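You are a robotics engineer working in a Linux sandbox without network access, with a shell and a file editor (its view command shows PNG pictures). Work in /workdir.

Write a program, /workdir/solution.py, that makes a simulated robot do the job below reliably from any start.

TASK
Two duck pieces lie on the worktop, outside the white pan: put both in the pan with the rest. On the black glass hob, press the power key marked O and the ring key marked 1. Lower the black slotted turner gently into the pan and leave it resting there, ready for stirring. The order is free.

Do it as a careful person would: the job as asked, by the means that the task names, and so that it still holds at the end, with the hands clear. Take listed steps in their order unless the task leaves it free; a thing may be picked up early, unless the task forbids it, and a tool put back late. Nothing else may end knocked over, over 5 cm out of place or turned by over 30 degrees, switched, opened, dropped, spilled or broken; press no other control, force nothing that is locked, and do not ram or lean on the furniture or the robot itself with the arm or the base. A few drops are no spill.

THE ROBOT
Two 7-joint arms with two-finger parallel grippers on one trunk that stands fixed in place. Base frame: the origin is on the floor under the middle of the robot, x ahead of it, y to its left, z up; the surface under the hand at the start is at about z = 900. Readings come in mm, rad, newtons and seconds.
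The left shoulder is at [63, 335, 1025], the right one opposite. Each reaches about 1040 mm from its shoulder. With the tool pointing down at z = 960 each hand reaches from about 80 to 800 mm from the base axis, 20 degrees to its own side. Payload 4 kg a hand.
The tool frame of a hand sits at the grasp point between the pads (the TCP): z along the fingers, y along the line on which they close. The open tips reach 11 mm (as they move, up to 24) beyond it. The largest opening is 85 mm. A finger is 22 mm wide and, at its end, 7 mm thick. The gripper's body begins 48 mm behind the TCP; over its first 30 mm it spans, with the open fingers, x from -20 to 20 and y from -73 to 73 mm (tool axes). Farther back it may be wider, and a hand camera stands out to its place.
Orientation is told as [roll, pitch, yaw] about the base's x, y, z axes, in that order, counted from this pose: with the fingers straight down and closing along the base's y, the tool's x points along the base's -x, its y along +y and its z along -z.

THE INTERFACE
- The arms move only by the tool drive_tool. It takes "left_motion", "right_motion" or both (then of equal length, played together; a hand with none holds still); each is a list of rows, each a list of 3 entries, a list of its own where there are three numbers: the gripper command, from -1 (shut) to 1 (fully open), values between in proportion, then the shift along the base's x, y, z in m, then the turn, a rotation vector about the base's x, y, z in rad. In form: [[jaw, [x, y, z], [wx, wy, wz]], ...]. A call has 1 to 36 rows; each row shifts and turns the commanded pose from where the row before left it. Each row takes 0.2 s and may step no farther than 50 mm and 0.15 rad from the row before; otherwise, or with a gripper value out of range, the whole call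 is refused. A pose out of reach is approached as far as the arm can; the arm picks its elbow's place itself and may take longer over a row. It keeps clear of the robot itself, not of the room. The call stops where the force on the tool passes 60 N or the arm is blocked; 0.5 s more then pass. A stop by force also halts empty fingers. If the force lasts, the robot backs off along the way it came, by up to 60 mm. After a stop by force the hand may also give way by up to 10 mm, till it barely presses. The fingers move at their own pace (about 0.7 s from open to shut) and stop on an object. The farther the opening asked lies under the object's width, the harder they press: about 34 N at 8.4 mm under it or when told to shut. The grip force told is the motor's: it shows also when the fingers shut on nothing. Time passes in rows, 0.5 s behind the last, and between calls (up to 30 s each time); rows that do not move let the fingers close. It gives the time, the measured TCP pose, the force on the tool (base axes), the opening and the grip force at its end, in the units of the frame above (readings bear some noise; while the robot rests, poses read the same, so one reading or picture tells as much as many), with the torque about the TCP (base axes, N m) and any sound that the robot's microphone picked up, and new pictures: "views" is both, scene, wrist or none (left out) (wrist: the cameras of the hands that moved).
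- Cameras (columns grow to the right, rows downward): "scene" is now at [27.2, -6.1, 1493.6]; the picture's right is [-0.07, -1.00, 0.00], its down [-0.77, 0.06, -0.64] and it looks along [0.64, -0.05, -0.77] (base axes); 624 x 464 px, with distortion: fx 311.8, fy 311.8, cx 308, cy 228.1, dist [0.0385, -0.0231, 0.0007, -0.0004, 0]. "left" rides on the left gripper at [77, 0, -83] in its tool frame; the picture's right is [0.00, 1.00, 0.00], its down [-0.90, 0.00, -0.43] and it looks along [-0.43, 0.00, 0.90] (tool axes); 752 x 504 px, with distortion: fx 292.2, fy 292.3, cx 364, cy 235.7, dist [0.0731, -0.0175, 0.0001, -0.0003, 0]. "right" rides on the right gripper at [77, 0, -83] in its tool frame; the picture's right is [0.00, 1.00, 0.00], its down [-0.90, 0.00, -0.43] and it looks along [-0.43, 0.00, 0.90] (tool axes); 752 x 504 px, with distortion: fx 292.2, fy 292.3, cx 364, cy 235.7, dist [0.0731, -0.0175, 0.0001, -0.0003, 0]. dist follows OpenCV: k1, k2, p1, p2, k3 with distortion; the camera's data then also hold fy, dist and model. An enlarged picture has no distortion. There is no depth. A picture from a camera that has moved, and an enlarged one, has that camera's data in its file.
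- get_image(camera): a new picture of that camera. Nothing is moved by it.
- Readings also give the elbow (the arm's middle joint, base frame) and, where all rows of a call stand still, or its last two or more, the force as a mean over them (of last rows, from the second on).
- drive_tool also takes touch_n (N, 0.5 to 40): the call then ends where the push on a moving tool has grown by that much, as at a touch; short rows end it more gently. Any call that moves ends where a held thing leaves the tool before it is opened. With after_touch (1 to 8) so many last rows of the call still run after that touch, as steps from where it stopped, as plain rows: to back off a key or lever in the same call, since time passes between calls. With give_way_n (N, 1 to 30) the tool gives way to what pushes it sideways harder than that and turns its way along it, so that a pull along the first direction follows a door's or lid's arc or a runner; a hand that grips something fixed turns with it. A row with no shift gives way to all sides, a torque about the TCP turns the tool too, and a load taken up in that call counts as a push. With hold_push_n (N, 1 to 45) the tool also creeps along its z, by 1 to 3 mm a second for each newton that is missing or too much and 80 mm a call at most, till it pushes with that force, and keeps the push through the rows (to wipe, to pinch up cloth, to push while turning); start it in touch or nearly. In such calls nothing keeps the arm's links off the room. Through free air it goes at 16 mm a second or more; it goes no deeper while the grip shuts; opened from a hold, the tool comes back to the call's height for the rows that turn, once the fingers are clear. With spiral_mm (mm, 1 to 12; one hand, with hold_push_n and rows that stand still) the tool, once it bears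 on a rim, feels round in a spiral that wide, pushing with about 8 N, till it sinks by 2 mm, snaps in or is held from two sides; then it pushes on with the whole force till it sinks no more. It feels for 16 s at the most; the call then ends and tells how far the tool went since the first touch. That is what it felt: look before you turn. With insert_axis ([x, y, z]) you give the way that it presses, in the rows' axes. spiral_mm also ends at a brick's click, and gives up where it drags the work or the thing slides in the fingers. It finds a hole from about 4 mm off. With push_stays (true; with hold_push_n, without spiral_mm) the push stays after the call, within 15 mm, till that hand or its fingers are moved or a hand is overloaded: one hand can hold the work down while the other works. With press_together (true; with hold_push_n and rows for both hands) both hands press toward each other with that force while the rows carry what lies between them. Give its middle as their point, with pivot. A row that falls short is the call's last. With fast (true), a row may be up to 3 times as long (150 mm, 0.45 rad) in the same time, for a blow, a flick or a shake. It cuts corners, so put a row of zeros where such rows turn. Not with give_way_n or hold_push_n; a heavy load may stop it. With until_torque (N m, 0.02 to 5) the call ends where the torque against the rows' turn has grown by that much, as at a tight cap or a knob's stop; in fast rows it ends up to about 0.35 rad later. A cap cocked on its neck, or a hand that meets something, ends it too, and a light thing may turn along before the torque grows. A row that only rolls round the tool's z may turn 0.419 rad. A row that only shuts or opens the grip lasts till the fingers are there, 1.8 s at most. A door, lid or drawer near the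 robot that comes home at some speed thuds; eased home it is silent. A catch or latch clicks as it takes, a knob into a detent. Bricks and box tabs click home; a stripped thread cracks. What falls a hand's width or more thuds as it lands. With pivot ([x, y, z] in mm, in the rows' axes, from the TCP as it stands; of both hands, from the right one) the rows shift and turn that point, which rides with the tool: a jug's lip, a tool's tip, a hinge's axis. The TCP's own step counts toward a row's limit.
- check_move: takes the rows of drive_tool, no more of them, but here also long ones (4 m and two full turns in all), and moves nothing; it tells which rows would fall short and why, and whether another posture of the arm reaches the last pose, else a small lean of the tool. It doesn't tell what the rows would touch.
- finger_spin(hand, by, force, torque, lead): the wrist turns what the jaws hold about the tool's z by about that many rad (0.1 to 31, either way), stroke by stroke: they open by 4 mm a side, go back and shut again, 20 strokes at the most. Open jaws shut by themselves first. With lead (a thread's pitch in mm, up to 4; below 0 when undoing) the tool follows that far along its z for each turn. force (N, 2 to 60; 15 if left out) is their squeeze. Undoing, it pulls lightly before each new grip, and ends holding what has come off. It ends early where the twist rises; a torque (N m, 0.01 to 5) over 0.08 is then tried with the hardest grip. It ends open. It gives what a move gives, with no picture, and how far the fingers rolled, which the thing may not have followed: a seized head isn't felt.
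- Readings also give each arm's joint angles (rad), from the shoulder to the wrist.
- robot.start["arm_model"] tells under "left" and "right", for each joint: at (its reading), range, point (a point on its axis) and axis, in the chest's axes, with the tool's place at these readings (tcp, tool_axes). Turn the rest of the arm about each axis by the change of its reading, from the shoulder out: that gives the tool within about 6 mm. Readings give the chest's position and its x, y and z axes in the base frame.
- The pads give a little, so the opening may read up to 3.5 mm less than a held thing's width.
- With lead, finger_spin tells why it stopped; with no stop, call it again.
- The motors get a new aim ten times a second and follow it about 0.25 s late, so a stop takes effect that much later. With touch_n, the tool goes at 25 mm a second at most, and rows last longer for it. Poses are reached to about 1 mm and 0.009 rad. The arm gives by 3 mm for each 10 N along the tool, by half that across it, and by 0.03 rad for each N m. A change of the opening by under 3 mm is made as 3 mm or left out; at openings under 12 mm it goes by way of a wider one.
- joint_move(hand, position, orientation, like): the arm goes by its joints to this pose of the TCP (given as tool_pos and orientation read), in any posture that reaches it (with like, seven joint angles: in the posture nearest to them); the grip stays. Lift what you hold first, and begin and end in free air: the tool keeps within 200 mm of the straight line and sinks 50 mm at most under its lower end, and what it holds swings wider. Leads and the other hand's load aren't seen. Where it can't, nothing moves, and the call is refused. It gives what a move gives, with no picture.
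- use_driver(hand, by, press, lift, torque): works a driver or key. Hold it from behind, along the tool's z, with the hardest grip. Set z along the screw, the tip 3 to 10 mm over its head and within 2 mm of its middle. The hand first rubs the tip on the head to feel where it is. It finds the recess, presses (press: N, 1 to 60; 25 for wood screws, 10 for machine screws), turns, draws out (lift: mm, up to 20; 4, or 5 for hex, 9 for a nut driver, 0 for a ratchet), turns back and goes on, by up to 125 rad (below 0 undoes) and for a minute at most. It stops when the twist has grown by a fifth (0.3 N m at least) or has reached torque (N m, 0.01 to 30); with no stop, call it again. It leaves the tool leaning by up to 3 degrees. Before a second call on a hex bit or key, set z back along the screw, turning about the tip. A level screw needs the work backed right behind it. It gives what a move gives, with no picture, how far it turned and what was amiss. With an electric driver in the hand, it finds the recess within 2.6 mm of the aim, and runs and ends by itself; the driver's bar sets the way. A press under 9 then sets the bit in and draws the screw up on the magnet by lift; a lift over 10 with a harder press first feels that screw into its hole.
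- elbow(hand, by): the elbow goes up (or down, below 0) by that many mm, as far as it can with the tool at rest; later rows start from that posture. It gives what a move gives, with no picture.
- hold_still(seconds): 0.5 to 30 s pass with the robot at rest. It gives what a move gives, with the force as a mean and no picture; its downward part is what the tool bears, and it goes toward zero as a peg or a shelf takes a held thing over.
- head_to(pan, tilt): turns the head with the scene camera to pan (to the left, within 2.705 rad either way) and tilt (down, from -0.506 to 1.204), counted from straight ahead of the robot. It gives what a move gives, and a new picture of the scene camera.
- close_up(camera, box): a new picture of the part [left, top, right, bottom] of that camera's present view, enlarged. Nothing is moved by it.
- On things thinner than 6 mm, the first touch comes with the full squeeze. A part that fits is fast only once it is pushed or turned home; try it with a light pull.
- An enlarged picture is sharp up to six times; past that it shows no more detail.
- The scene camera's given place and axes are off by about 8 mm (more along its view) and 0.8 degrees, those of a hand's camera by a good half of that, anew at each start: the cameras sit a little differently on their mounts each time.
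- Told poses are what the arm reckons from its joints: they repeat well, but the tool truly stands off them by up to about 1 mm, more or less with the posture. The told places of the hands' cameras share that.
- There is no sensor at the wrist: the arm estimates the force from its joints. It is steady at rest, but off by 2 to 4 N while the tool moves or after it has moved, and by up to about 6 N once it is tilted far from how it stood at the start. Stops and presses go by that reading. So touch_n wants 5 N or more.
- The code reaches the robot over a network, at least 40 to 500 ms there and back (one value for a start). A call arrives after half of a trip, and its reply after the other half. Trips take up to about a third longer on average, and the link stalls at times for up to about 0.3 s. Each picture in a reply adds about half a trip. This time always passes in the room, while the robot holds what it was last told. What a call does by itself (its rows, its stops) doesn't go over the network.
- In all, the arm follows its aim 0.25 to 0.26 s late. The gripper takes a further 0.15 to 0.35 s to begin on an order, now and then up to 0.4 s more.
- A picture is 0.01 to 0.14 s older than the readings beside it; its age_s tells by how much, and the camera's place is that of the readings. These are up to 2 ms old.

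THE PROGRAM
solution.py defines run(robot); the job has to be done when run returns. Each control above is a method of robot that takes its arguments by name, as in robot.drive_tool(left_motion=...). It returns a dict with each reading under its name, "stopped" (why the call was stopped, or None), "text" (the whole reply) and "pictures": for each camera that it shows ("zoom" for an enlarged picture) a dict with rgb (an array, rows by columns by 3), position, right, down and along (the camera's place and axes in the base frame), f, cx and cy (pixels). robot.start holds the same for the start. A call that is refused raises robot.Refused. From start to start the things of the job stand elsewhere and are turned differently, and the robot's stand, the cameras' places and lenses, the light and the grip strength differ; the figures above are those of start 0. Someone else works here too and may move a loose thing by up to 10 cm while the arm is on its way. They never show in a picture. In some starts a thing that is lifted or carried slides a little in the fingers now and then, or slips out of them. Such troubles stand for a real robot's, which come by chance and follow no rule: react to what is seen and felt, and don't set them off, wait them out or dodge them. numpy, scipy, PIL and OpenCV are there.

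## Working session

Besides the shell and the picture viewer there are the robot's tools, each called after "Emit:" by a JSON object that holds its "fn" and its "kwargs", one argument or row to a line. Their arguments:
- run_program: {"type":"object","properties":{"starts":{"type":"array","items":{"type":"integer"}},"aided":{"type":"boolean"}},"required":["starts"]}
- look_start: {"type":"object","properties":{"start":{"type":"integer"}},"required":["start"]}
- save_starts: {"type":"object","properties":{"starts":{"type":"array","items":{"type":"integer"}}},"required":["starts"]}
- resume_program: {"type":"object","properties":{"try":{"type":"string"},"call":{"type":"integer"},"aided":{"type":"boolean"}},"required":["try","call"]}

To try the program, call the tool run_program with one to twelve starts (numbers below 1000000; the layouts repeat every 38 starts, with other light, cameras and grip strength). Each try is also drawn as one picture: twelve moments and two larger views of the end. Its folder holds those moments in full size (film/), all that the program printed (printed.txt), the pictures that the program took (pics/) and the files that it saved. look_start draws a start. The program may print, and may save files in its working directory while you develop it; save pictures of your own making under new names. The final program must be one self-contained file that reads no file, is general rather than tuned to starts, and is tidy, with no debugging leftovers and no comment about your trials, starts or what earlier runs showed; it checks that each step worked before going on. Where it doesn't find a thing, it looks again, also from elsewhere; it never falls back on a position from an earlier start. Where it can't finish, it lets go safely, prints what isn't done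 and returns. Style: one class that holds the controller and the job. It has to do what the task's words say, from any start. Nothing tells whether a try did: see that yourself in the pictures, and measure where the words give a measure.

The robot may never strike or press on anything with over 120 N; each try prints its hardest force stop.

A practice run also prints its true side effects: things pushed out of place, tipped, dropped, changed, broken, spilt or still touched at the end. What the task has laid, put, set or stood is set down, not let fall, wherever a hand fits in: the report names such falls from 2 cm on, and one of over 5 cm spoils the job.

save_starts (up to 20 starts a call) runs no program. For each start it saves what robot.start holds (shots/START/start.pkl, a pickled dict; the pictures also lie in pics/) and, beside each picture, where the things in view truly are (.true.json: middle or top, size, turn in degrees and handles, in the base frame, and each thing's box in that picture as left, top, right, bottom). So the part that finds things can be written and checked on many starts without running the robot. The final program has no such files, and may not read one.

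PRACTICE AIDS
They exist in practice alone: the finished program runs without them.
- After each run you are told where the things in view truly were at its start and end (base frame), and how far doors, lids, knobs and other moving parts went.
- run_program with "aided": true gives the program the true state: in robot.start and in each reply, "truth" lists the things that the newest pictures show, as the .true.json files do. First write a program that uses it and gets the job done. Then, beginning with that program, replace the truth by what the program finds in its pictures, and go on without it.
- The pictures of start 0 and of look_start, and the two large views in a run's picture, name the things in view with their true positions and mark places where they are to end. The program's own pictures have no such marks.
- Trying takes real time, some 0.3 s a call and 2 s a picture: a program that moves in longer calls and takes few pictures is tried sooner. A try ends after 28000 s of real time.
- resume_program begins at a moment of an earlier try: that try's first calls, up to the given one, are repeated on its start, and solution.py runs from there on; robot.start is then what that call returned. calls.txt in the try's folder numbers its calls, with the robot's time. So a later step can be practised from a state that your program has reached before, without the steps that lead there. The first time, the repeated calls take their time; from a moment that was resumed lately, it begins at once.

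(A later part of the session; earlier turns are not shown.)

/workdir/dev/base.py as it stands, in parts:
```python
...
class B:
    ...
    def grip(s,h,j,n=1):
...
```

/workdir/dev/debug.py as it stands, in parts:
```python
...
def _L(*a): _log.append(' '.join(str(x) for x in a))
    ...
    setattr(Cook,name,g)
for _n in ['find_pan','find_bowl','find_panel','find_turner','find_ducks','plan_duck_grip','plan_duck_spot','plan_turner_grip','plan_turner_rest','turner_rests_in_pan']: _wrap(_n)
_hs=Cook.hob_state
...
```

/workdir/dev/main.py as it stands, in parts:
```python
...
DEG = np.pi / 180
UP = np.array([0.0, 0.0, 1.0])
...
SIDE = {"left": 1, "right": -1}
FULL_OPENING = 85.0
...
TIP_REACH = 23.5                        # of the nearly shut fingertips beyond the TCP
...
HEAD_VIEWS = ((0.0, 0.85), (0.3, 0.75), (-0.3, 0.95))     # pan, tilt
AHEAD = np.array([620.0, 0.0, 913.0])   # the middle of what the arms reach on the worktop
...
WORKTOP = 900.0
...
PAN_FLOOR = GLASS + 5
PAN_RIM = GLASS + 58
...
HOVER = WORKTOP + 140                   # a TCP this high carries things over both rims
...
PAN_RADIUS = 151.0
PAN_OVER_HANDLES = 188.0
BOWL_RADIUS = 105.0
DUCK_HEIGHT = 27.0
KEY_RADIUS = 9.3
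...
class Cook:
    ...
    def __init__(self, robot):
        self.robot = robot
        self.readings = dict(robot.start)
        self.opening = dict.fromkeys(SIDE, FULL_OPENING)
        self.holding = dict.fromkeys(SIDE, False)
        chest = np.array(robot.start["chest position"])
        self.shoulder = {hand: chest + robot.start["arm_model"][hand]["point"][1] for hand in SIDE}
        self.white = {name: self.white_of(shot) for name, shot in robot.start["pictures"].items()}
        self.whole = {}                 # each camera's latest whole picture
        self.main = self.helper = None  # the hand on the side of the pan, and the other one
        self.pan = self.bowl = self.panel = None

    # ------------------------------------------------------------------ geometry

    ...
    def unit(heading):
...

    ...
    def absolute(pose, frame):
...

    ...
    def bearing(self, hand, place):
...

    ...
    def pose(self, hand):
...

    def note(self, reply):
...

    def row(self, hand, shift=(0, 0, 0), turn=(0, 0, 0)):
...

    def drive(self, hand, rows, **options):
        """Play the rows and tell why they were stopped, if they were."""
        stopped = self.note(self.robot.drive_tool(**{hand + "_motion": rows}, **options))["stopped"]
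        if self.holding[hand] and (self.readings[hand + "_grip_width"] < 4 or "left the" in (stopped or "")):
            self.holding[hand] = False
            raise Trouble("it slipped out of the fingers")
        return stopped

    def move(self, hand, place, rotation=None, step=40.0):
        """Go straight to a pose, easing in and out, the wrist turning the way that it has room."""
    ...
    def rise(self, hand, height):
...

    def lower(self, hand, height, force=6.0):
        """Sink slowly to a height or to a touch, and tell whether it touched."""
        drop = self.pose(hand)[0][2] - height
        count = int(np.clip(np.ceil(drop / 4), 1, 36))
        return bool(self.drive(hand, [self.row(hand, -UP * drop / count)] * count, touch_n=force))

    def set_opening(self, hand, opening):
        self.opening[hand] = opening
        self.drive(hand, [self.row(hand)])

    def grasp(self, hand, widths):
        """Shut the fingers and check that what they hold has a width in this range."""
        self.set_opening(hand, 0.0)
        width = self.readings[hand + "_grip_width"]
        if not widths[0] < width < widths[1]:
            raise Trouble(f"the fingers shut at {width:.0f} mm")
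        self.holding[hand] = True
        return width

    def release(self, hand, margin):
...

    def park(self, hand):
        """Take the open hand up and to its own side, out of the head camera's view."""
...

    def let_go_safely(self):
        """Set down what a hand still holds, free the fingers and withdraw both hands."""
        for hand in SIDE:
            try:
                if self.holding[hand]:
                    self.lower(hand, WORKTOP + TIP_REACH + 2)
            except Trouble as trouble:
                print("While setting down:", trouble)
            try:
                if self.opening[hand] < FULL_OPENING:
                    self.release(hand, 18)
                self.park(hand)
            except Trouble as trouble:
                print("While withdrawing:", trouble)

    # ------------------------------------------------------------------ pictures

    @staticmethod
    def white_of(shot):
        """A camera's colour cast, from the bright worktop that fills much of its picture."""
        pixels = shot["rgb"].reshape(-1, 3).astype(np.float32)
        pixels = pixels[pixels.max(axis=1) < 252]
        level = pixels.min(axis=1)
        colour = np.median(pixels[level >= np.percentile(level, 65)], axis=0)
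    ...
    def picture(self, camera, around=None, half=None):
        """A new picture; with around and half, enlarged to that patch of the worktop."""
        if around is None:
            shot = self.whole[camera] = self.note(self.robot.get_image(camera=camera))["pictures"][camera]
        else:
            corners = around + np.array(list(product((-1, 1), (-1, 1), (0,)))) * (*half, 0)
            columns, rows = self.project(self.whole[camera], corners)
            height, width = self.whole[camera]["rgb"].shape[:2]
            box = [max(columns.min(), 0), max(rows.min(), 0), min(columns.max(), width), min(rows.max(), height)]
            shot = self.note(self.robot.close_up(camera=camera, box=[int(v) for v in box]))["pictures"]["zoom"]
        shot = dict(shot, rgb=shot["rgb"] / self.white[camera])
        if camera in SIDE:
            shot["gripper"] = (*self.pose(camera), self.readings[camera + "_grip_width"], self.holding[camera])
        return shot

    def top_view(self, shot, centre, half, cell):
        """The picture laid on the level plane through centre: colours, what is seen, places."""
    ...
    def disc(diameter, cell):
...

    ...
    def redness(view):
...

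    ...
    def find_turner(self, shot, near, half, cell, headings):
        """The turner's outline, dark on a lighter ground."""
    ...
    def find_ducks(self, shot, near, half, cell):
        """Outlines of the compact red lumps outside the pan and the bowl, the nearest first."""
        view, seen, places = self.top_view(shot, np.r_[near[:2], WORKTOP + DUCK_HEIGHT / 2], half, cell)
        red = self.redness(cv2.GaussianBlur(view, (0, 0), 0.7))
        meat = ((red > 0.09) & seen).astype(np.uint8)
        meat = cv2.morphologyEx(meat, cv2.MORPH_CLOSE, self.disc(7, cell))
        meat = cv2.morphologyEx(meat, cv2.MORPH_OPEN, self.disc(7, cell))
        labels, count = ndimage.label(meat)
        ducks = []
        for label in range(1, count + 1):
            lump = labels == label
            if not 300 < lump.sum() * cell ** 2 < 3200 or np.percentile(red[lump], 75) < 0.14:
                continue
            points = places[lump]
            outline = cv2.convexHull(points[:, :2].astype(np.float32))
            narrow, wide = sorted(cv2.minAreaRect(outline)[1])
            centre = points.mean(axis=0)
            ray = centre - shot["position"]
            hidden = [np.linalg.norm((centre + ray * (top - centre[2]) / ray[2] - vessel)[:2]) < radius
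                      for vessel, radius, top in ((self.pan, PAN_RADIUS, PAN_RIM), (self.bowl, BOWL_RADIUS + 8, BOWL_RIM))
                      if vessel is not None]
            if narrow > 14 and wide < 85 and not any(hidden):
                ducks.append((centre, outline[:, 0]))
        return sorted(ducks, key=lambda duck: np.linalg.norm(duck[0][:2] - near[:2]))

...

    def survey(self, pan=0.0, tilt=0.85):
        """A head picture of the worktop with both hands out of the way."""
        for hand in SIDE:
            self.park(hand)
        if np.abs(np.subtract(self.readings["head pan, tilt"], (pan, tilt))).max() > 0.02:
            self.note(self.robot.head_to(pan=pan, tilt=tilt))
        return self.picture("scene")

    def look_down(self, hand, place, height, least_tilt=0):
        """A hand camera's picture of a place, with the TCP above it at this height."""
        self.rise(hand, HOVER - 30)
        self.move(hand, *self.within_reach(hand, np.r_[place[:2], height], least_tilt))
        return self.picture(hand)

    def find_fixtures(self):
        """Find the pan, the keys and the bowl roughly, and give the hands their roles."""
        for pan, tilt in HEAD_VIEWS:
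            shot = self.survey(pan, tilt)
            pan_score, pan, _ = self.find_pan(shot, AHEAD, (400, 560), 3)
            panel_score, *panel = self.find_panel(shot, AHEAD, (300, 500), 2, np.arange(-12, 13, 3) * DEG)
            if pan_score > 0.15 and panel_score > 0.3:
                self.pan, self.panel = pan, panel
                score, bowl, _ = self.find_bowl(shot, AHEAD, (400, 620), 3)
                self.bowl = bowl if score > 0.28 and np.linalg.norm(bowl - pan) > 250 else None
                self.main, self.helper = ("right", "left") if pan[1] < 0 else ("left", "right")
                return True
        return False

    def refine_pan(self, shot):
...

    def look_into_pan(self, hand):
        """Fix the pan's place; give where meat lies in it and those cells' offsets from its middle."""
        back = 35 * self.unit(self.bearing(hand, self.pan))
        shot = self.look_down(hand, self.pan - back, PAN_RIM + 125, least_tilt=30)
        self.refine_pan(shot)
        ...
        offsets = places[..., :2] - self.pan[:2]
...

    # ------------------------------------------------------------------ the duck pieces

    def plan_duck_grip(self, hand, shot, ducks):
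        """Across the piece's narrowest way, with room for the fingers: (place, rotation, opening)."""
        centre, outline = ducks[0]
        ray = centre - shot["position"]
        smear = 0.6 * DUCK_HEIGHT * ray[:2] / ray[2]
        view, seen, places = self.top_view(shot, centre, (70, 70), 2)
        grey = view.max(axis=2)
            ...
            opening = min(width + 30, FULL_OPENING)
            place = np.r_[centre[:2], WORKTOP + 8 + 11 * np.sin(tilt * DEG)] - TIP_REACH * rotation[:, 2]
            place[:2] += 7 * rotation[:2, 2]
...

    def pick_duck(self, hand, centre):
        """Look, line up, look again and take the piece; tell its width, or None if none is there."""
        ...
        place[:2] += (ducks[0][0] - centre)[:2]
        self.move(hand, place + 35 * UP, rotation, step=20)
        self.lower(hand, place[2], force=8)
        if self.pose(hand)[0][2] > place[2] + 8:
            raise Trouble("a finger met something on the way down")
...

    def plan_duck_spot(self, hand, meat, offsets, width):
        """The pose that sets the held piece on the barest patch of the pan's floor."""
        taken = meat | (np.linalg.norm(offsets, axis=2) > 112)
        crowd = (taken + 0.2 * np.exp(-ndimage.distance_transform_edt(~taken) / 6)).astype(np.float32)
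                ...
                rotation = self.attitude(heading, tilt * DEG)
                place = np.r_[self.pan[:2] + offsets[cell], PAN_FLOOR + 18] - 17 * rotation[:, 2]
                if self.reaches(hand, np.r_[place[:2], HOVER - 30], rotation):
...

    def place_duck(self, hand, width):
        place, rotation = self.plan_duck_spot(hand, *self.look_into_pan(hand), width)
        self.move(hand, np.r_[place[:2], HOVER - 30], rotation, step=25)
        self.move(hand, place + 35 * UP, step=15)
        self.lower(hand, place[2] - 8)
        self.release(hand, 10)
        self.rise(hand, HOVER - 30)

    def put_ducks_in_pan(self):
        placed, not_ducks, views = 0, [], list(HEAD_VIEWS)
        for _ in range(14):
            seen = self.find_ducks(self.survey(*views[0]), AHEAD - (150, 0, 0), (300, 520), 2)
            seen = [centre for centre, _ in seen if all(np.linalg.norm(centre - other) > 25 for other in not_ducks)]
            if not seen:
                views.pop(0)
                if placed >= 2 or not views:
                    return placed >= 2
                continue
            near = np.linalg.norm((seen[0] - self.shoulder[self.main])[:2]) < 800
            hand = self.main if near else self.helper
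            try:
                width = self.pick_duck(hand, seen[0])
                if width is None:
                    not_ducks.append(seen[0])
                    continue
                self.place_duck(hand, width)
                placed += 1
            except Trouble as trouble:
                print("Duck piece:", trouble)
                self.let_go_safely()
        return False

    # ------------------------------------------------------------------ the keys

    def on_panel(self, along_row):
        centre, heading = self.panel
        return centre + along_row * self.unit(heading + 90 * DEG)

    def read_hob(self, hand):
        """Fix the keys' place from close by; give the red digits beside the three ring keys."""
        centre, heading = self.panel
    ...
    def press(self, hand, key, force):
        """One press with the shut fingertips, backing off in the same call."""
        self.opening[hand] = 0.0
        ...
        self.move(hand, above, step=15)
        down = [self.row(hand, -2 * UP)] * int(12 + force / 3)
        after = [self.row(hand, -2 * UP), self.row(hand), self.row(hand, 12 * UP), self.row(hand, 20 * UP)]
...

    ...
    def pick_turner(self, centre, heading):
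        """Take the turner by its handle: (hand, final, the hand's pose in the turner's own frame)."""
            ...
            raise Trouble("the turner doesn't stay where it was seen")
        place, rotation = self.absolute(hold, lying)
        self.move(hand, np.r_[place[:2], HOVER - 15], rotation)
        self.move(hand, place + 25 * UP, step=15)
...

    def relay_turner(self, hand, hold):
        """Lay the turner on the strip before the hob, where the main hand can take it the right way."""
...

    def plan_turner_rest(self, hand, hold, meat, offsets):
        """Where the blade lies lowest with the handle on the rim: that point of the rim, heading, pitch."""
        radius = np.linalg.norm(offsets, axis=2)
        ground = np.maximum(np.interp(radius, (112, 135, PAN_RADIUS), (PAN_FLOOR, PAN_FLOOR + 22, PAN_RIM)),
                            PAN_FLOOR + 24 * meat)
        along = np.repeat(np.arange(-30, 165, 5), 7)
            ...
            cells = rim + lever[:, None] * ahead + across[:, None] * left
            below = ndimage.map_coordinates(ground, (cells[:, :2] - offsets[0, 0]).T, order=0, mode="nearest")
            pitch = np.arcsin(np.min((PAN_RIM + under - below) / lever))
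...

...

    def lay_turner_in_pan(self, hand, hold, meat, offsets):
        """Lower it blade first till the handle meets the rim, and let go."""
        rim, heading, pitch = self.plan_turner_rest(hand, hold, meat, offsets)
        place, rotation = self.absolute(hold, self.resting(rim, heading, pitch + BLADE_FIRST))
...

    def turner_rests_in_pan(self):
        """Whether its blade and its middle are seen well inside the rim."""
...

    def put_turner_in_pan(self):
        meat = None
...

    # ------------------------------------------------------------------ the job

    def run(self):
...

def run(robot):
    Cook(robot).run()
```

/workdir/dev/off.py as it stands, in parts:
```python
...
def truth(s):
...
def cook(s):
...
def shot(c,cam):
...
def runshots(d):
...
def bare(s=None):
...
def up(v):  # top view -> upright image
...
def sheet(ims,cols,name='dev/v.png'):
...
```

```bash
cd /workdir && cat > dev/t2.py <<'E'
from off import *
def cands(c,shot,near,half,cell):
    view, seen, places = c.top_view(shot, np.r_[near[:2], WORKTOP + DUCK_HEIGHT / 2], half, cell)
    sm=cv2.GaussianBlur(view, (0, 0), 0.7)
    red = c.redness(sm)
    out=[]
    for ctr,ol in c.find_ducks(shot,near,half,cell):
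        m=np.zeros(seen.shape,np.uint8)
        pts=((ol-places[0,0,:2])/cell)[:,::-1].round().astype(np.int32)
        cv2.fillConvexPoly(m,pts,1); m=m>0
        ring=(ndimage.distance_transform_edt(~m)*cell>5)&(ndimage.distance_transform_edt(~m)*cell<14)&seen
        white=np.percentile(shot['rgb'].min(axis=2),85)
        i,j=((ctr[:2]-places[0,0,:2])/cell).astype(int); k=int(45/cell)
        crop=cv2.resize(up(np.pad(view,((k,k),(k,k),(0,0)))[i:i+2*k,j:j+2*k]),(110,110),interpolation=cv2.INTER_CUBIC)
        out.append((ctr,dict(area=m.sum()*cell**2,sol=(red[m]>0.09).mean(),r50=np.median(red[m]),rgb=np.median(sm[m],axis=0).round(),white=white,rel=np.median((sm[...,0]-sm[...,1])[m])/white,ring=np.percentile(red[ring],80)),crop))
    return out
rows=[];ims=[]
def show(tag,o,ducks):
    for ctr,f,crop in o:
        ok=min(np.linalg.norm((ctr-d)[:2]) for d in ducks)<40
        rows.append((ok,tag,ctr[:2].round(),f))
        if not ok: ims.append(crop)
for s in range(38):
    c=cook(s); T=truth(s); c.pan=T['pan']+[0,0,29]; c.bowl=T['bowl']
    show(f's{s}',cands(c,shot(c,'scene'),AHEAD-(150,0,0),(300,520),2),T['ducks'])
S=runshots('runs/005_start2')
for s in S:
    c=bare(s)
    if c.pan is None: continue
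    D=[np.array([373,-64,0]),np.array([315,50,0])]
    if s['camera']=='scene': show(f'r{s["id"]}',cands(c,s,AHEAD-(150,0,0),(300,520),2),D)
    elif 'duck' in s['caller']: show(f'w{s["id"]}',cands(c,s,s['gripper'][0],(160,160),1),D)
good=[r for r in rows if r[0]]
for k in ['area','sol','r50','rel','ring','white']: print(k,np.percentile([r[3][k] for r in good],[0,5,50,95,100]).round(2))
print(len(good))
for r in rows:
    if not r[0]: print(r[1],r[2],{k:np.round(v,2).tolist() for k,v in r[3].items()})
sheet(ims,8)
E
python3 dev/t2.py
```

```text
area [ 722.  822. 1044. 1410. 1504.]
sol [0.79 0.86 0.96 0.98 0.99]
r50 [0.12 0.13 0.2  0.3  0.35]
rel [0.2  0.21 0.26 0.29 0.31]
ring [-0.    0.    0.02  0.03  0.04]
white [169.65 183.   207.05 224.12 234.75]
91
s0 [641. 159.] {'area': 2504, 'sol': 0.72, 'r50': 0.12999999523162842, 'rgb': [12.0, 6.0, 6.0], 'white': 211.75, 'rel': 0.029999999329447746, 'ring': 0.009999999776482582}
s4 [529. 140.] {'area': 1008, 'sol': 0.69, 'r50': 0.11999999731779099, 'rgb': [7.0, 3.0, 2.0], 'white': 192.52999877929688, 'rel': 0.019999999552965164, 'ring': 0.029999999329447746}
s4 [ 728. -423.] {'area': 408, 'sol': 0.91, 'r50': 0.14000000059604645, 'rgb': [8.0, 3.0, 3.0], 'white': 192.52999877929688, 'rel': 0.029999999329447746, 'ring': 0.029999999329447746}
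s4 [ 622. -495.] {'area': 2476, 'sol': 0.71, 'r50': 0.10999999940395355, 'rgb': [6.0, 2.0, 3.0], 'white': 192.52999877929688, 'rel': 0.019999999552965164, 'ring': 0.07000000029802322}
s5 [ 658. -304.] {'area': 1452, 'sol': 0.69, 'r50': 0.10999999940395355, 'rgb': [6.0, 2.0, 3.0], 'white': 210.0, 'rel': 0.019999999552965164, 'ring': 0.07000000029802322}
s5 [ 570. -422.] {'area': 1296, 'sol': 0.89, 'r50': 0.15000000596046448, 'rgb': [13.0, 5.0, 5.0], 'white': 210.0, 'rel': 0.029999999329447746, 'ring': 0.05999999865889549}
s7 [ 751. -497.] {'area': 924, 'sol': 0.81, 'r50': 0.11999999731779099, 'rgb': [6.0, 2.0, 1.0], 'white': 214.0500030517578, 'rel': 0.019999999552965164, 'ring': 0.05999999865889549}
s8 [ 634. -267.] {'area': 2872, 'sol': 0.67, 'r50': 0.10000000149011612, 'rgb': [9.0, 5.0, 4.0], 'white': 220.25, 'rel': 0.019999999552965164, 'ring': 0.07000000029802322}
s8 [ 731. -421.] {'area': 488, 'sol': 0.83, 'r50': 0.12999999523162842, 'rgb': [9.0, 3.0, 4.0], 'white': 220.25, 'rel': 0.019999999552965164, 'ring': 0.03999999910593033}
s9 [ 754. -446.] {'area': 1952, 'sol': 0.81, 'r50': 0.1599999964237213, 'rgb': [11.0, 4.0, 4.0], 'white': 207.47999572753906, 'rel': 0.029999999329447746, 'ring': 0.05000000074505806}
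s10 [662. 152.] {'area': 992, 'sol': 0.77, 'r50': 0.12999999523162842, 'rgb': [16.0, 9.0, 9.0], 'white': 203.91000366210938, 'rel': 0.029999999329447746, 'ring': 0.029999999329447746}
s11 [ 504. -110.] {'area': 460, 'sol': 0.77, 'r50': 0.10000000149011612, 'rgb': [7.0, 3.0, 3.0], 'white': 224.1199951171875, 'rel': 0.019999999552965164, 'ring': 0.05999999865889549}
s11 [ 719. -380.] {'area': 2088, 'sol': 0.66, 'r50': 0.10999999940395355, 'rgb': [7.0, 3.0, 3.0], 'white': 224.1199951171875, 'rel': 0.019999999552965164, 'ring': 0.05000000074505806}
s11 [ 750. -449.] {'area': 788, 'sol': 0.81, 'r50': 0.10999999940395355, 'rgb': [28.0, 19.0, 17.0], 'white': 224.1199951171875, 'rel': 0.03999999910593033, 'ring': 0.05999999865889549}
s12 [ 744. -471.] {'area': 2112, 'sol': 0.91, 'r50': 0.20000000298023224, 'rgb': [13.0, 5.0, 4.0], 'white': 234.75, 'rel': 0.03999999910593033, 'ring': 0.05999999865889549}
s13 [ 754. -438.] {'area': 2164, 'sol': 0.87, 'r50': 0.12999999523162842, 'rgb': [11.0, 5.0, 4.0], 'white': 224.77000427246094, 'rel': 0.019999999552965164, 'ring': 0.03999999910593033}
s14 [621. 206.] {'area': 632, 'sol': 0.8, 'r50': 0.11999999731779099, 'rgb': [11.0, 6.0, 6.0], 'white': 204.0, 'rel': 0.029999999329447746, 'ring': 0.03999999910593033}
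s14 [ 733. -416.] {'area': 756, 'sol': 0.9, 'r50': 0.1599999964237213, 'rgb': [24.0, 13.0, 13.0], 'white': 204.0, 'rel': 0.05000000074505806, 'ring': 0.05000000074505806}
s14 [ 729. -489.] {'area': 2588, 'sol': 0.75, 'r50': 0.15000000596046448, 'rgb': [26.0, 16.0, 16.0], 'white': 204.0, 'rel': 0.05000000074505806, 'ring': 0.019999999552965164}
s15 [ 736. -500.] {'area': 1496, 'sol': 0.79, 'r50': 0.10999999940395355, 'rgb': [26.0, 15.0, 15.0], 'white': 200.0399932861328, 'rel': 0.03999999910593033, 'ring': 0.07000000029802322}
s16 [697. 117.] {'area': 852, 'sol': 0.67, 'r50': 0.10999999940395355, 'rgb': [17.0, 11.0, 9.0], 'white': 203.3000030517578, 'rel': 0.029999999329447746, 'ring': 0.03999999910593033}
s19 [ 747. -393.] {'area': 712, 'sol': 0.94, 'r50': 0.15000000596046448, 'rgb': [23.0, 13.0, 13.0], 'white': 190.9600067138672, 'rel': 0.05000000074505806, 'ring': 0.05000000074505806}
s20 [564. 193.] {'area': 3328, 'sol': 0.57, 'r50': 0.10000000149011612, 'rgb': [10.0, 6.0, 6.0], 'white': 190.88999938964844, 'rel': 0.029999999329447746, 'ring': 0.009999999776482582}
s20 [725. 334.] {'area': 1496, 'sol': 0.75, 'r50': 0.11999999731779099, 'rgb': [26.0, 19.0, 17.0], 'white': 190.88999938964844, 'rel': 0.05000000074505806, 'ring': 0.03999999910593033}
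s20 [ 739. -392.] {'area': 1376, 'sol': 0.89, 'r50': 0.14000000059604645, 'rgb': [11.0, 4.0, 2.0], 'white': 190.88999938964844, 'rel': 0.029999999329447746, 'ring': 0.07000000029802322}
s20 [ 732. -499.] {'area': 2480, 'sol': 0.88, 'r50': 0.17000000178813934, 'rgb': [25.0, 11.0, 10.0], 'white': 190.88999938964844, 'rel': 0.05999999865889549, 'ring': 0.029999999329447746}
s21 [ 733. -513.] {'area': 616, 'sol': 0.9, 'r50': 0.18000000715255737, 'rgb': [32.0, 13.0, 13.0], 'white': 199.3300018310547, 'rel': 0.05999999865889549, 'ring': 0.05000000074505806}
s22 [ 756. -469.] {'area': 1056, 'sol': 0.88, 'r50': 0.11999999731779099, 'rgb': [9.0, 5.0, 4.0], 'white': 197.38999938964844, 'rel': 0.019999999552965164, 'ring': 0.05000000074505806}
s23 [552. 200.] {'area': 1132, 'sol': 0.7, 'r50': 0.10999999940395355, 'rgb': [7.0, 3.0, 3.0], 'white': 202.97000122070312, 'rel': 0.019999999552965164, 'ring': 0.03999999910593033}
s23 [ 629. -466.] {'area': 1592, 'sol': 0.76, 'r50': 0.11999999731779099, 'rgb': [9.0, 5.0, 4.0], 'white': 202.97000122070312, 'rel': 0.019999999552965164, 'ring': 0.07000000029802322}
s26 [ 724. -368.] {'area': 1312, 'sol': 0.79, 'r50': 0.15000000596046448, 'rgb': [11.0, 4.0, 3.0], 'white': 196.6699981689453, 'rel': 0.029999999329447746, 'ring': 0.05999999865889549}
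s27 [593. 180.] {'area': 3492, 'sol': 0.85, 'r50': 0.18000000715255737, 'rgb': [15.0, 6.0, 6.0], 'white': 210.6699981689453, 'rel': 0.03999999910593033, 'ring': 0.019999999552965164}
s29 [ 627. -505.] {'area': 868, 'sol': 0.82, 'r50': 0.10999999940395355, 'rgb': [9.0, 4.0, 4.0], 'white': 187.6699981689453, 'rel': 0.019999999552965164, 'ring': 0.05999999865889549}
s30 [749. 198.] {'area': 888, 'sol': 0.82, 'r50': 0.11999999731779099, 'rgb': [7.0, 2.0, 2.0], 'white': 198.9600067138672, 'rel': 0.019999999552965164, 'ring': 0.03999999910593033}
s31 [ 509. -432.] {'area': 1712, 'sol': 0.72, 'r50': 0.10999999940395355, 'rgb': [10.0, 5.0, 4.0], 'white': 174.4199981689453, 'rel': 0.029999999329447746, 'ring': 0.05999999865889549}
s33 [ 643. -274.] {'area': 1040, 'sol': 0.79, 'r50': 0.10999999940395355, 'rgb': [12.0, 6.0, 5.0], 'white': 207.5399932861328, 'rel': 0.019999999552965164, 'ring': 0.07999999821186066}
s35 [ 756. -439.] {'area': 1164, 'sol': 0.82, 'r50': 0.15000000596046448, 'rgb': [10.0, 4.0, 4.0], 'white': 208.0399932861328, 'rel': 0.029999999329447746, 'ring': 0.05999999865889549}
s37 [ 625. -229.] {'area': 2916, 'sol': 0.82, 'r50': 0.11999999731779099, 'rgb': [10.0, 4.0, 4.0], 'white': 204.6199951171875, 'rel': 0.019999999552965164, 'ring': 0.07000000029802322}
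s37 [ 697. -251.] {'area': 668, 'sol': 0.93, 'r50': 0.12999999523162842, 'rgb': [10.0, 5.0, 4.0], 'white': 204.6199951171875, 'rel': 0.019999999552965164, 'ring': 0.05999999865889549}
s37 [ 759. -363.] {'area': 1232, 'sol': 0.86, 'r50': 0.14000000059604645, 'rgb': [15.0, 8.0, 6.0], 'white': 204.6199951171875, 'rel': 0.029999999329447746, 'ring': 0.03999999910593033}
s37 [ 739. -432.] {'area': 716, 'sol': 0.9, 'r50': 0.14000000059604645, 'rgb': [50.0, 33.0, 32.0], 'white': 204.6199951171875, 'rel': 0.07999999821186066, 'ring': 0.029999999329447746}
w17 [ 729. -470.] {'area': 2184, 'sol': 0.7, 'r50': 0.12999999523162842, 'rgb': [34.0, 22.0, 22.0], 'white': 145.0, 'rel': 0.07000000029802322, 'ring': 0.019999999552965164}
w17 [ 876. -428.] {'area': 932, 'sol': 0.98, 'r50': 0.6700000166893005, 'rgb': [68.0, 3.0, 1.0], 'white': 145.0, 'rel': 0.44999998807907104, 'ring': 0.019999999552965164}
r26 [ 582. -157.] {'area': 1560, 'sol': 0.8, 'r50': 0.12999999523162842, 'rgb': [12.0, 5.0, 5.0], 'white': 210.05999755859375, 'rel': 0.029999999329447746, 'ring': 0.05000000074505806}
r26 [ 574. -211.] {'area': 1292, 'sol': 0.79, 'r50': 0.15000000596046448, 'rgb': [14.0, 4.0, 4.0], 'white': 210.05999755859375, 'rel': 0.029999999329447746, 'ring': 0.03999999910593033}
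r26 [ 574. -274.] {'area': 2240, 'sol': 0.71, 'r50': 0.11999999731779099, 'rgb': [10.0, 5.0, 5.0], 'white': 210.05999755859375, 'rel': 0.019999999552965164, 'ring': 0.05000000074505806}
```

View /workdir/dev/v.png

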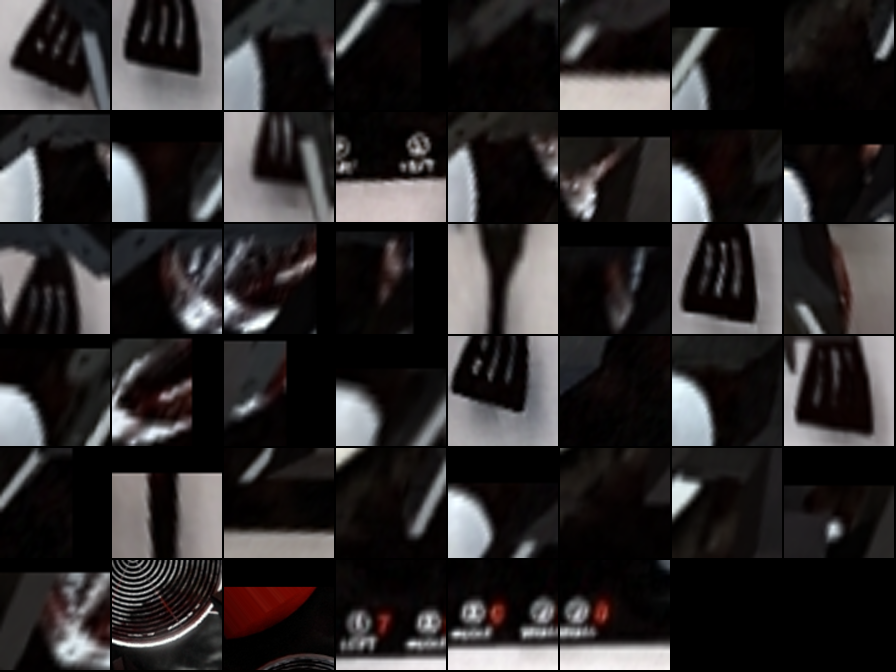

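```bash
cd /workdir && cp dev/main.py dev/main_v1.py && python3 - <<'E'
s=open('dev/main.py').read()
def rep(a,b,n=1):
    global s
    assert s.count(a)==n,(s.count(a),a)
    s=s.replace(a,b)
def between(a,b,new):
    global s
    i=s.index(a); j=s.index(b,i)
    s=s[:i]+new+s[j:]

rep('''        self.holding = dict.fromkeys(SIDE, False)
''','''        self.taken_at = dict.fromkeys(SIDE)     # while a hand holds something: the pose where it took it
''')
rep('''        self.pan = self.bowl = self.panel = None
''','''        self.pan = self.bowl = self.panel = None
        self.meat = None                # where meat lies in the pan, over PAN_CELLS
''')
rep('''        if self.holding[hand] and (self.readings[hand + "_grip_width"] < 4 or "left the" in (stopped or "")):
            self.holding[hand] = False
''','''        if self.taken_at[hand] and (self.readings[hand + "_grip_width"] < 4 or "left the" in (stopped or "")):
            self.taken_at[hand] = None
''')
between('    def lower(self','    def set_opening','''    def lower(self, hand, height, force=6.0):
        """Sink slowly to a height or to a touch, and tell whether it touched.

        The force is only an estimate, so a touch counts when it is felt twice at the same height.
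        """
        felt_at = np.inf
        for _ in range(5):
            drop = self.pose(hand)[0][2] - height
            if drop < 1:
                break
            count = int(min(np.ceil(drop / 2.5), 36))
            if not self.drive(hand, [self.row(hand, -UP * drop / count)] * count, touch_n=force):
                return False
            if felt_at - self.pose(hand)[0][2] < 2:
                break
            felt_at = self.pose(hand)[0][2]
        return felt_at < np.inf

''')
rep('''        self.holding[hand] = True
''','''        self.taken_at[hand] = self.pose(hand)
''')
rep('''        self.holding[hand] = False
        self.set_opening''','''        self.taken_at[hand] = None
        self.set_opening''')
between('    def let_go_safely','    # ------------------------------------------------------------------ pictures','''    def set_down(self, hand, place, rotation):
        """Carry what the hand holds to a pose on the worktop, and let go there."""
        self.rise(hand, HOVER)
        self.move(hand, np.r_[place[:2], HOVER], rotation, step=25)
        self.move(hand, place + 25 * UP, step=15)
        self.lower(hand, place[2] - 1)
        self.release(hand, 20)

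    def let_go_safely(self):
        """Put back what a hand still holds, free the fingers and withdraw both hands."""
        for hand in SIDE:
            try:
                if self.taken_at[hand]:
                    self.set_down(hand, *self.taken_at[hand])
            except Trouble as trouble:
                print("While putting back:", trouble)
            try:
                if self.taken_at[hand]:
                    self.lower(hand, WORKTOP + TIP_REACH)
                if self.opening[hand] == 0:
                    self.release(hand, 18)
                self.park(hand)
            except Trouble as trouble:
                print("While withdrawing:", trouble)

''')
rep('''self.readings[camera + "_grip_width"], self.holding[camera])''','''self.readings[camera + "_grip_width"], bool(self.taken_at[camera]))''')
rep('''        red = self.redness(cv2.GaussianBlur(view, (0, 0), 0.7))
        meat = ((red > 0.09) & seen).astype(np.uint8)
''','''        view = cv2.GaussianBlur(view, (0, 0), 0.7)
        red, surplus = self.redness(view), view[..., 0] - view[..., 1]
        meat = ((red > 0.09) & (surplus > 14) & seen).astype(np.uint8)
''')
rep('''            if not 300 < lump.sum() * cell ** 2 < 3200 or np.percentile(red[lump], 75) < 0.14:
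                continue
''','''            if not 300 < lump.sum() * cell ** 2 < 3200 or np.median(surplus[lump]) < 24 or np.median(red[lump]) > 0.5:
                continue
''')
between('    def survey(self','    def look_down','''    def views(self):
        """Pictures of the worktop: from the head with the hands out of the way, then from the hands."""
        for pan, tilt in HEAD_VIEWS:
            for hand in SIDE:
                self.park(hand)
            if np.abs(np.subtract(self.readings["head pan, tilt"], (pan, tilt))).max() > 0.02:
                self.note(self.robot.head_to(pan=pan, tilt=tilt))
            yield self.picture("scene")
        for hand in SIDE:
            shot = self.look_down(hand, AHEAD + (0, SIDE[hand] * 200, 0), HOVER + 160, least_tilt=25)
            self.park(hand)
            yield shot

''')
rep('''        for pan, tilt in HEAD_VIEWS:
            shot = self.survey(pan, tilt)
            pan_score''','''        for shot in self.views():
            pan_score''')
between('    def look_into_pan','    # ------------------------------------------------------------------ the duck pieces','''    def look_over_pan(self, hand):
        """Fix the pan's place from above it, and give the picture."""
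        back = 35 * self.unit(self.bearing(hand, self.pan))
        shot = self.look_down(hand, self.pan - back, PAN_RIM + 125, least_tilt=30)
        self.refine_pan(shot)
        return shot

    def map_meat(self):
        """Note where meat lies in the pan; tell by how many square mm that has grown."""
        self.opening[self.main] = FULL_OPENING
        shot = self.look_over_pan(self.main)
        view, seen, _ = self.top_view(shot, np.r_[self.pan[:2], PAN_FLOOR + 20], (160, 160), 1)
        meat = (self.redness(cv2.GaussianBlur(view, (0, 0), 1)) > 0.13).astype(np.uint8)
        meat = cv2.morphologyEx(meat, cv2.MORPH_CLOSE, self.disc(3, 1))
        meat = cv2.morphologyEx(meat, cv2.MORPH_OPEN, self.disc(9, 1))
        before, self.meat = self.meat, ((meat > 0) | ~seen) & (np.linalg.norm(PAN_CELLS, axis=2) < 122)
        if before is None:
            return 0
        return int(ndimage.binary_opening(self.meat & ~before, self.disc(9, 1)).sum())

''')
rep('''BOWL_RADIUS = 105.0
''','''PAN_CELLS = np.moveaxis(np.mgrid[-160:161, -160:161], 0, -1)    # a grid round the pan's middle
BOWL_RADIUS = 105.0
''')
rep('''"""Across the piece's narrowest way, with room for the fingers: (place, rotation, opening)."""''',
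    '''"""Across the piece's narrowest way, with room for the fingers: (place, rotation, opening).

        The fingertips go down to the worktop, since a piece's sloping sides squeeze out of a higher grip.
        """''')
rep('WORKTOP + 8 + 11 * np.sin(tilt * DEG)]','WORKTOP + 2 + 11 * np.sin(tilt * DEG)]')
rep('''        self.move(hand, place + 35 * UP, rotation, step=20)
        self.lower(hand, place[2], force=8)
        if self.pose(hand)[0][2] > place[2] + 8:''','''        self.move(hand, place + 40 * UP, rotation, step=20)
        self.lower(hand, place[2], force=8)
        if self.pose(hand)[0][2] > place[2] + 8:''')
rep('def plan_duck_spot(self, hand, meat, offsets, width):','def plan_duck_spot(self, hand, width):')
rep('taken = meat | (np.linalg.norm(offsets, axis=2) > 112)','taken = self.meat | (np.linalg.norm(PAN_CELLS, axis=2) > 112)')
rep('''place = np.r_[self.pan[:2] + offsets[cell], PAN_FLOOR + 18] - 17 * rotation[:, 2]''','''place = np.r_[self.pan[:2] + PAN_CELLS[cell], PAN_FLOOR + 18] - 11 * rotation[:, 2]''')
between('    def place_duck','    # ------------------------------------------------------------------ the keys','''    def place_duck(self, hand, width):
        self.look_over_pan(hand)
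        place, rotation = self.plan_duck_spot(hand, width)
        self.move(hand, np.r_[place[:2], HOVER - 30], rotation, step=25)
        self.move(hand, place + 35 * UP, step=15)
        self.lower(hand, place[2] - 8)
        self.release(hand, 10)
        self.rise(hand, HOVER - 30)

    def next_duck(self, passed_over, thorough):
        """Where a piece lies outside the pan, if one is seen."""
        for shot in self.views():
            for centre, _ in self.find_ducks(shot, AHEAD - (70, 0, 0), (380, 520), 2):
                if all(np.linalg.norm(centre - other) > 25 for other in passed_over):
                    return centre
            if not thorough:
                break
        return None

    def put_ducks_in_pan(self):
        """Done when two pieces have arrived in the pan and none is seen outside it."""
        arrived, passed_over = 0, []
        for _ in range(14):
            try:
                arrived += self.map_meat() > 200
                centre = self.next_duck(passed_over, thorough=arrived < 2)
                if centre is None:
                    return arrived >= 2
                near = np.linalg.norm((centre - self.shoulder[self.main])[:2]) < 800
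                hand = self.main if near else self.helper
                width = self.pick_duck(hand, centre)
                if width is None:
                    passed_over.append(centre)
                else:
                    self.place_duck(hand, width)
                if hand != self.main:
                    self.park(hand)
            except Trouble as trouble:
                print("Duck piece:", trouble)
                self.let_go_safely()
        return False

''')
between('        down = [self.row(hand, -2 * UP)]','        self.rise(hand, HOVER - 30)\n        self.opening[hand] = FULL_OPENING\n\n    def switch','''        self.drive(hand, [self.row(hand, -2 * UP)] * int(12 + force / 3), touch_n=force, after_touch=1)
''')
rep('"""One press with the shut fingertips, backing off in the same call."""','"""One short press with the shut fingertips."""')
between('        place, rotation = self.absolute(hold, lying)\n        self.move(hand, np.r_[place[:2], HOVER], rotation, step=25)','    def plan_turner_rest','''        self.set_down(hand, *self.absolute(hold, lying))

''')
rep('def plan_turner_rest(self, hand, hold, meat, offsets):','def plan_turner_rest(self, hand, hold):')
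rep('radius = np.linalg.norm(offsets, axis=2)','radius = np.linalg.norm(PAN_CELLS, axis=2)')
rep('PAN_FLOOR + 24 * meat)','PAN_FLOOR + 24 * self.meat)')
rep('(cells[:, :2] - offsets[0, 0]).T','(cells[:, :2] - PAN_CELLS[0, 0]).T')
rep('def lay_turner_in_pan(self, hand, hold, meat, offsets):','def lay_turner_in_pan(self, hand, hold):')
rep('self.plan_turner_rest(hand, hold, meat, offsets)','self.plan_turner_rest(hand, hold)')
rep('''        self.lower(hand, place[2] - 8)
        self.release(hand, 18)''','''        self.lower(hand, place[2] - 18)
        self.release(hand, 18)''')
between('    def put_turner_in_pan','    # ------------------------------------------------------------------ the job','''    def locate_turner(self):
        """The turner's middle and heading, if it is seen outside the pan."""
        for shot in self.views():
            score, centre, heading = self.find_turner(shot, AHEAD, (480, 520), 3, np.arange(0, 360, 4) * DEG)
            if score > 0.45 and np.linalg.norm((centre - self.pan)[:2]) > PAN_RADIUS:
                return centre, heading
        return None

    def put_turner_in_pan(self):
        for _ in range(9):
            try:
                if self.meat is None:
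                    self.map_meat()
                lying = self.locate_turner()
                if lying is None:
                    return self.turner_rests_in_pan()
                hand, final, hold = self.pick_turner(*lying)
                if not final:
                    self.relay_turner(hand, hold)
                    continue
                self.lay_turner_in_pan(hand, hold)
                if self.turner_rests_in_pan():
                    return True
            except Trouble as trouble:
                print("Turner:", trouble)
                self.let_go_safely()
        return False

''')
open('dev/main.py','w').write(s)
d=open('dev/debug.py').read()
d=d.replace("'turner_rests_in_pan']","'turner_rests_in_pan','map_meat']")
d=d.replace("def run(robot):\n","_print=print\ndef print(*a): _L('PRINT',*a); _print(*a)\ndef run(robot):\n")
open('dev/debug.py','w').write(d)
E
cat > dev/show.sh <<'E'
#!/bin/bash
cut -c1-${2:-200} runs/$1*/log.txt | grep -v "park/move\|rise/move" | sed 's/ q \[[^]]*\]//; s/stopped in row [0-9]* ([a-z ]*)://; s/the force on the tool changed.*/TOUCH/; s/ cpu[0-9.]*//'
E
chmod +x dev/show.sh; cat dev/main.py dev/debug.py > solution.py; python3 -c "import solution"; python3 -m pyflakes dev/main.py 2>&1 | head
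```

```text
python3.13: No module named pyflakes
```

Emit:
{"fn": "run_program", "kwargs": {
  "starts": [0,2,10],
  "aided": true
}}

```text
start 0: the program ran to its end; ended at 275 s after 124 calls; force stops 0; side effects: none; picture: runs/007_start0/film.png
truly, at the start (base frame, mm): duck piece middle [424.0, -65.0, 914.0], turned -74.0 degrees; shallow casserole pan middle [836.0, -158.0, 934.0], turned -90.0 degrees; duck piece middle [324.0, 19.0, 912.0], turned 102.0 degrees; hob power key middle [574.0, -40.0, 905.0], slid to -0.0 (shut 0.0, open 2.0); left zone key middle [574.0, -190.0, 905.0], slid to -0.0 (shut 0.0, open 2.0); slotted turner middle [733.0, 147.0, 916.0], turned 170.0 degrees; minus key middle [574.0, -85.0, 905.0], slid to -0.0 (shut 0.0, open 2.0); plus key middle [574.0, -125.0, 905.0], slid to -0.0 (shut 0.0, open 2.0); middle zone key middle [574.0, -245.0, 905.0], slid to -0.0 (shut 0.0, open 2.0); right zone key middle [574.0, -300.0, 905.0], slid to -0.0 (shut 0.0, open 2.0); steel mixing bowl middle [665.0, 350.0, 950.0], turned -90.0 degrees
truly, at the end (base frame, mm): duck piece middle [812.0, -129.0, 924.0], turned -124.0 degrees; shallow casserole pan middle [836.0, -158.0, 934.0], turned -90.0 degrees; duck piece middle [813.0, -175.0, 924.0], turned 112.0 degrees; hob power key middle [574.0, -40.0, 905.0], slid to -0.0 (shut 0.0, open 2.0); left zone key middle [574.0, -190.0, 905.0], slid to -0.0 (shut 0.0, open 2.0); slotted turner middle [793.0, -168.0, 954.0], turned 13.0 degrees; measuring jug middle [650.0, 665.0, 972.0], turned -102.0 degrees; steel mixing bowl middle [665.0, 350.0, 950.0], turned -90.0 degrees; wire skimmer middle [727.0, -612.0, 916.0], turned -114.0 degrees; whisk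 middle [700.0, 520.0, 927.0], turned 178.0 degrees; right zone key middle [574.0, -300.0, 905.0], slid to -0.0 (shut 0.0, open 2.0); spoon rest middle [693.0, -375.0, 915.0], turned -89.0 degrees; kettle switch middle [789.0, 680.0, 938.0], turned to 0.0 degrees (shut 0.0, open 14.0); middle zone key middle [574.0, -245.0, 905.0], slid to -0.0 (shut 0.0, open 2.0); top pan drawer unit pan drawer middle [589.0, -400.0, 776.0], slid to 0.0 (shut 0.0, open 635.0)
truly, parts that move: hob power key slides from 0 (shut) to 2 (open) mm: -0 at the start, -0 to 1.2 on the way, -0 at the end; left zone key slides from 0 (shut) to 2 (open) mm: -0 at the start, -0 to 1.5 on the way, -0 at the end; minus key slides from 0 (shut) to 2 (open) mm: -0 at the start, -0 to -0 on the way, -0 at the end; plus key slides from 0 (shut) to 2 (open) mm: -0 at the start, -0 to -0 on the way, -0 at the end; middle zone key slides from 0 (shut) to 2 (open) mm: -0 at the start, -0 to -0 on the way, -0 at the end; right zone key slides from 0 (shut) to 2 (open) mm: -0 at the start, -0 to -0 on the way, -0 at the end; top drawer unit drawer slides from 0 (shut) to 635 (open) mm: 0 at the start, 0 to 0 on the way, 0 at the end; kettle switch turns from 0 (shut) to 14 (open) degrees: 0 at the start, 0 to 0 on the way, 0 at the end
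Turner: the turner doesn't stay where it was seen
All done.

start 2: the program ran to its end; ended at 207 s after 103 calls; force stops 0; side effects: none; picture: runs/007_start2/film.png
truly, at the start (base frame, mm): duck piece middle [373.0, -64.0, 914.0], turned 92.0 degrees; shallow casserole pan middle [836.0, -108.0, 934.0], turned -90.0 degrees; duck piece middle [315.0, 53.0, 912.0], turned 174.0 degrees; hob power key middle [574.0, 10.0, 905.0], slid to -0.0 (shut 0.0, open 2.0); left zone key middle [574.0, -140.0, 905.0], slid to -0.0 (shut 0.0, open 2.0); slotted turner middle [576.0, 157.0, 916.0], turned 3.0 degrees; middle zone key middle [574.0, -195.0, 905.0], slid to -0.0 (shut 0.0, open 2.0); right zone key middle [574.0, -250.0, 905.0], slid to -0.0 (shut 0.0, open 2.0); minus key middle [574.0, -35.0, 905.0], slid to -0.0 (shut 0.0, open 2.0); plus key middle [574.0, -75.0, 905.0], slid to -0.0 (shut 0.0, open 2.0)
truly, at the end (base frame, mm): duck piece middle [795.0, -132.0, 925.0], turned 62.0 degrees; shallow casserole pan middle [836.0, -108.0, 934.0], turned -90.0 degrees; duck piece middle [828.0, -60.0, 925.0], turned 55.0 degrees; hob power key middle [574.0, 10.0, 905.0], slid to -0.0 (shut 0.0, open 2.0); left zone key middle [574.0, -140.0, 905.0], slid to -0.0 (shut 0.0, open 2.0); slotted turner middle [776.0, -123.0, 955.0], turned 17.0 degrees; measuring jug middle [650.0, 715.0, 972.0], turned -102.0 degrees; steel mixing bowl middle [665.0, 400.0, 950.0], turned -90.0 degrees; whisk middle [700.0, 570.0, 927.0], turned 178.0 degrees; wire skimmer middle [727.0, -562.0, 916.0], turned -114.0 degrees; right zone key middle [574.0, -250.0, 905.0], slid to -0.0 (shut 0.0, open 2.0); spoon rest middle [693.0, -325.0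, 915.0], turned -89.0 degrees; trivet middle [650.0, -850.0, 909.0], turned -90.0 degrees; kettle switch middle [789.0, 730.0, 938.0], turned to 0.0 degrees (shut 0.0, open 14.0)
truly, parts that move: hob power key slides from 0 (shut) to 2 (open) mm: -0 at the start, -0 to 1.3 on the way, -0 at the end; left zone key slides from 0 (shut) to 2 (open) mm: -0 at the start, -0 to 1.5 on the way, -0 at the end; middle zone key slides from 0 (shut) to 2 (open) mm: -0 at the start, -0 to -0 on the way, -0 at the end; right zone key slides from 0 (shut) to 2 (open) mm: -0 at the start, -0 to -0 on the way, -0 at the end; minus key slides from 0 (shut) to 2 (open) mm: -0 at the start, -0 to -0 on the way, -0 at the end; plus key slides from 0 (shut) to 2 (open) mm: -0 at the start, -0 to -0 on the way, -0 at the end; top drawer unit drawer slides from 0 (shut) to 635 (open) mm: 0 at the start, 0 to 0 on the way, 0 at the end; kettle switch turns from 0 (shut) to 14 (open) degrees: 0 at the start, 0 to 0 on the way, 0 at the end
All done.

start 10: the program ran to its end; ended at 280 s after 138 calls; force stops 0; side effects: duck broken; duck broken; picture: runs/007_start10/film.png
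truly, at the start (base frame, mm): duck piece middle [472.0, 304.0, 914.0], turned -122.0 degrees; shallow casserole pan middle [835.0, -108.0, 934.0], turned -90.0 degrees; duck piece middle [391.0, -273.0, 912.0], turned 118.0 degrees; hob power key middle [574.0, 10.0, 905.0], slid to -0.0 (shut 0.0, open 2.0); left zone key middle [574.0, -140.0, 905.0], slid to -0.0 (shut 0.0, open 2.0); slotted turner middle [804.0, 157.0, 916.0], turned -175.0 degrees; minus key middle [574.0, -35.0, 905.0], slid to -0.0 (shut 0.0, open 2.0); middle zone key middle [574.0, -195.0, 905.0], slid to -0.0 (shut 0.0, open 2.0); right zone key middle [574.0, -250.0, 905.0], slid to -0.0 (shut 0.0, open 2.0); plus key middle [574.0, -75.0, 905.0], slid to -0.0 (shut 0.0, open 2.0)
truly, at the end (base frame, mm): duck piece middle [803.0, -105.0, 926.0], turned -128.0 degrees; shallow casserole pan middle [835.0, -108.0, 934.0], turned -90.0 degrees; duck piece middle [843.0, -52.0, 925.0], turned 160.0 degrees; left zone key middle [574.0, -140.0, 905.0], slid to -0.0 (shut 0.0, open 2.0); slotted turner middle [796.0, -117.0, 954.0], turned 16.0 degrees; measuring jug middle [650.0, 715.0, 972.0], turned -102.0 degrees; steel mixing bowl middle [665.0, 400.0, 950.0], turned -90.0 degrees; whisk middle [700.0, 570.0, 927.0], turned 178.0 degrees; wire skimmer middle [726.0, -562.0, 916.0], turned -114.0 degrees; right zone key middle [574.0, -250.0, 905.0], slid to -0.0 (shut 0.0, open 2.0); spoon rest middle [693.0, -325.0, 915.0], turned -89.0 degrees; trivet middle [650.0, -850.0, 909.0], turned -90.0 degrees; kettle switch middle [789.0, 730.0, 938.0], turned to 0.0 degrees (shut 0.0, open 14.0)
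truly, parts that move: hob power key slides from 0 (shut) to 2 (open) mm: -0 at the start, -0 to 1.5 on the way, -0 at the end; left zone key slides from 0 (shut) to 2 (open) mm: -0 at the start, -0 to 1.5 on the way, -0 at the end; minus key slides from 0 (shut) to 2 (open) mm: -0 at the start, -0 to -0 on the way, -0 at the end; middle zone key slides from 0 (shut) to 2 (open) mm: -0 at the start, -0 to -0 on the way, -0 at the end; right zone key slides from 0 (shut) to 2 (open) mm: -0 at the start, -0 to -0 on the way, -0 at the end; plus key slides from 0 (shut) to 2 (open) mm: -0 at the start, -0 to -0 on the way, -0 at the end; top drawer unit drawer slides from 0 (shut) to 635 (open) mm: 0 at the start, 0 to 0 on the way, 0 at the end; kettle switch turns from 0 (shut) to 14 (open) degrees: 0 at the start, 0 to 0 on the way, 0 at the end
Duck piece: the duck piece is out of reach
All done.
```

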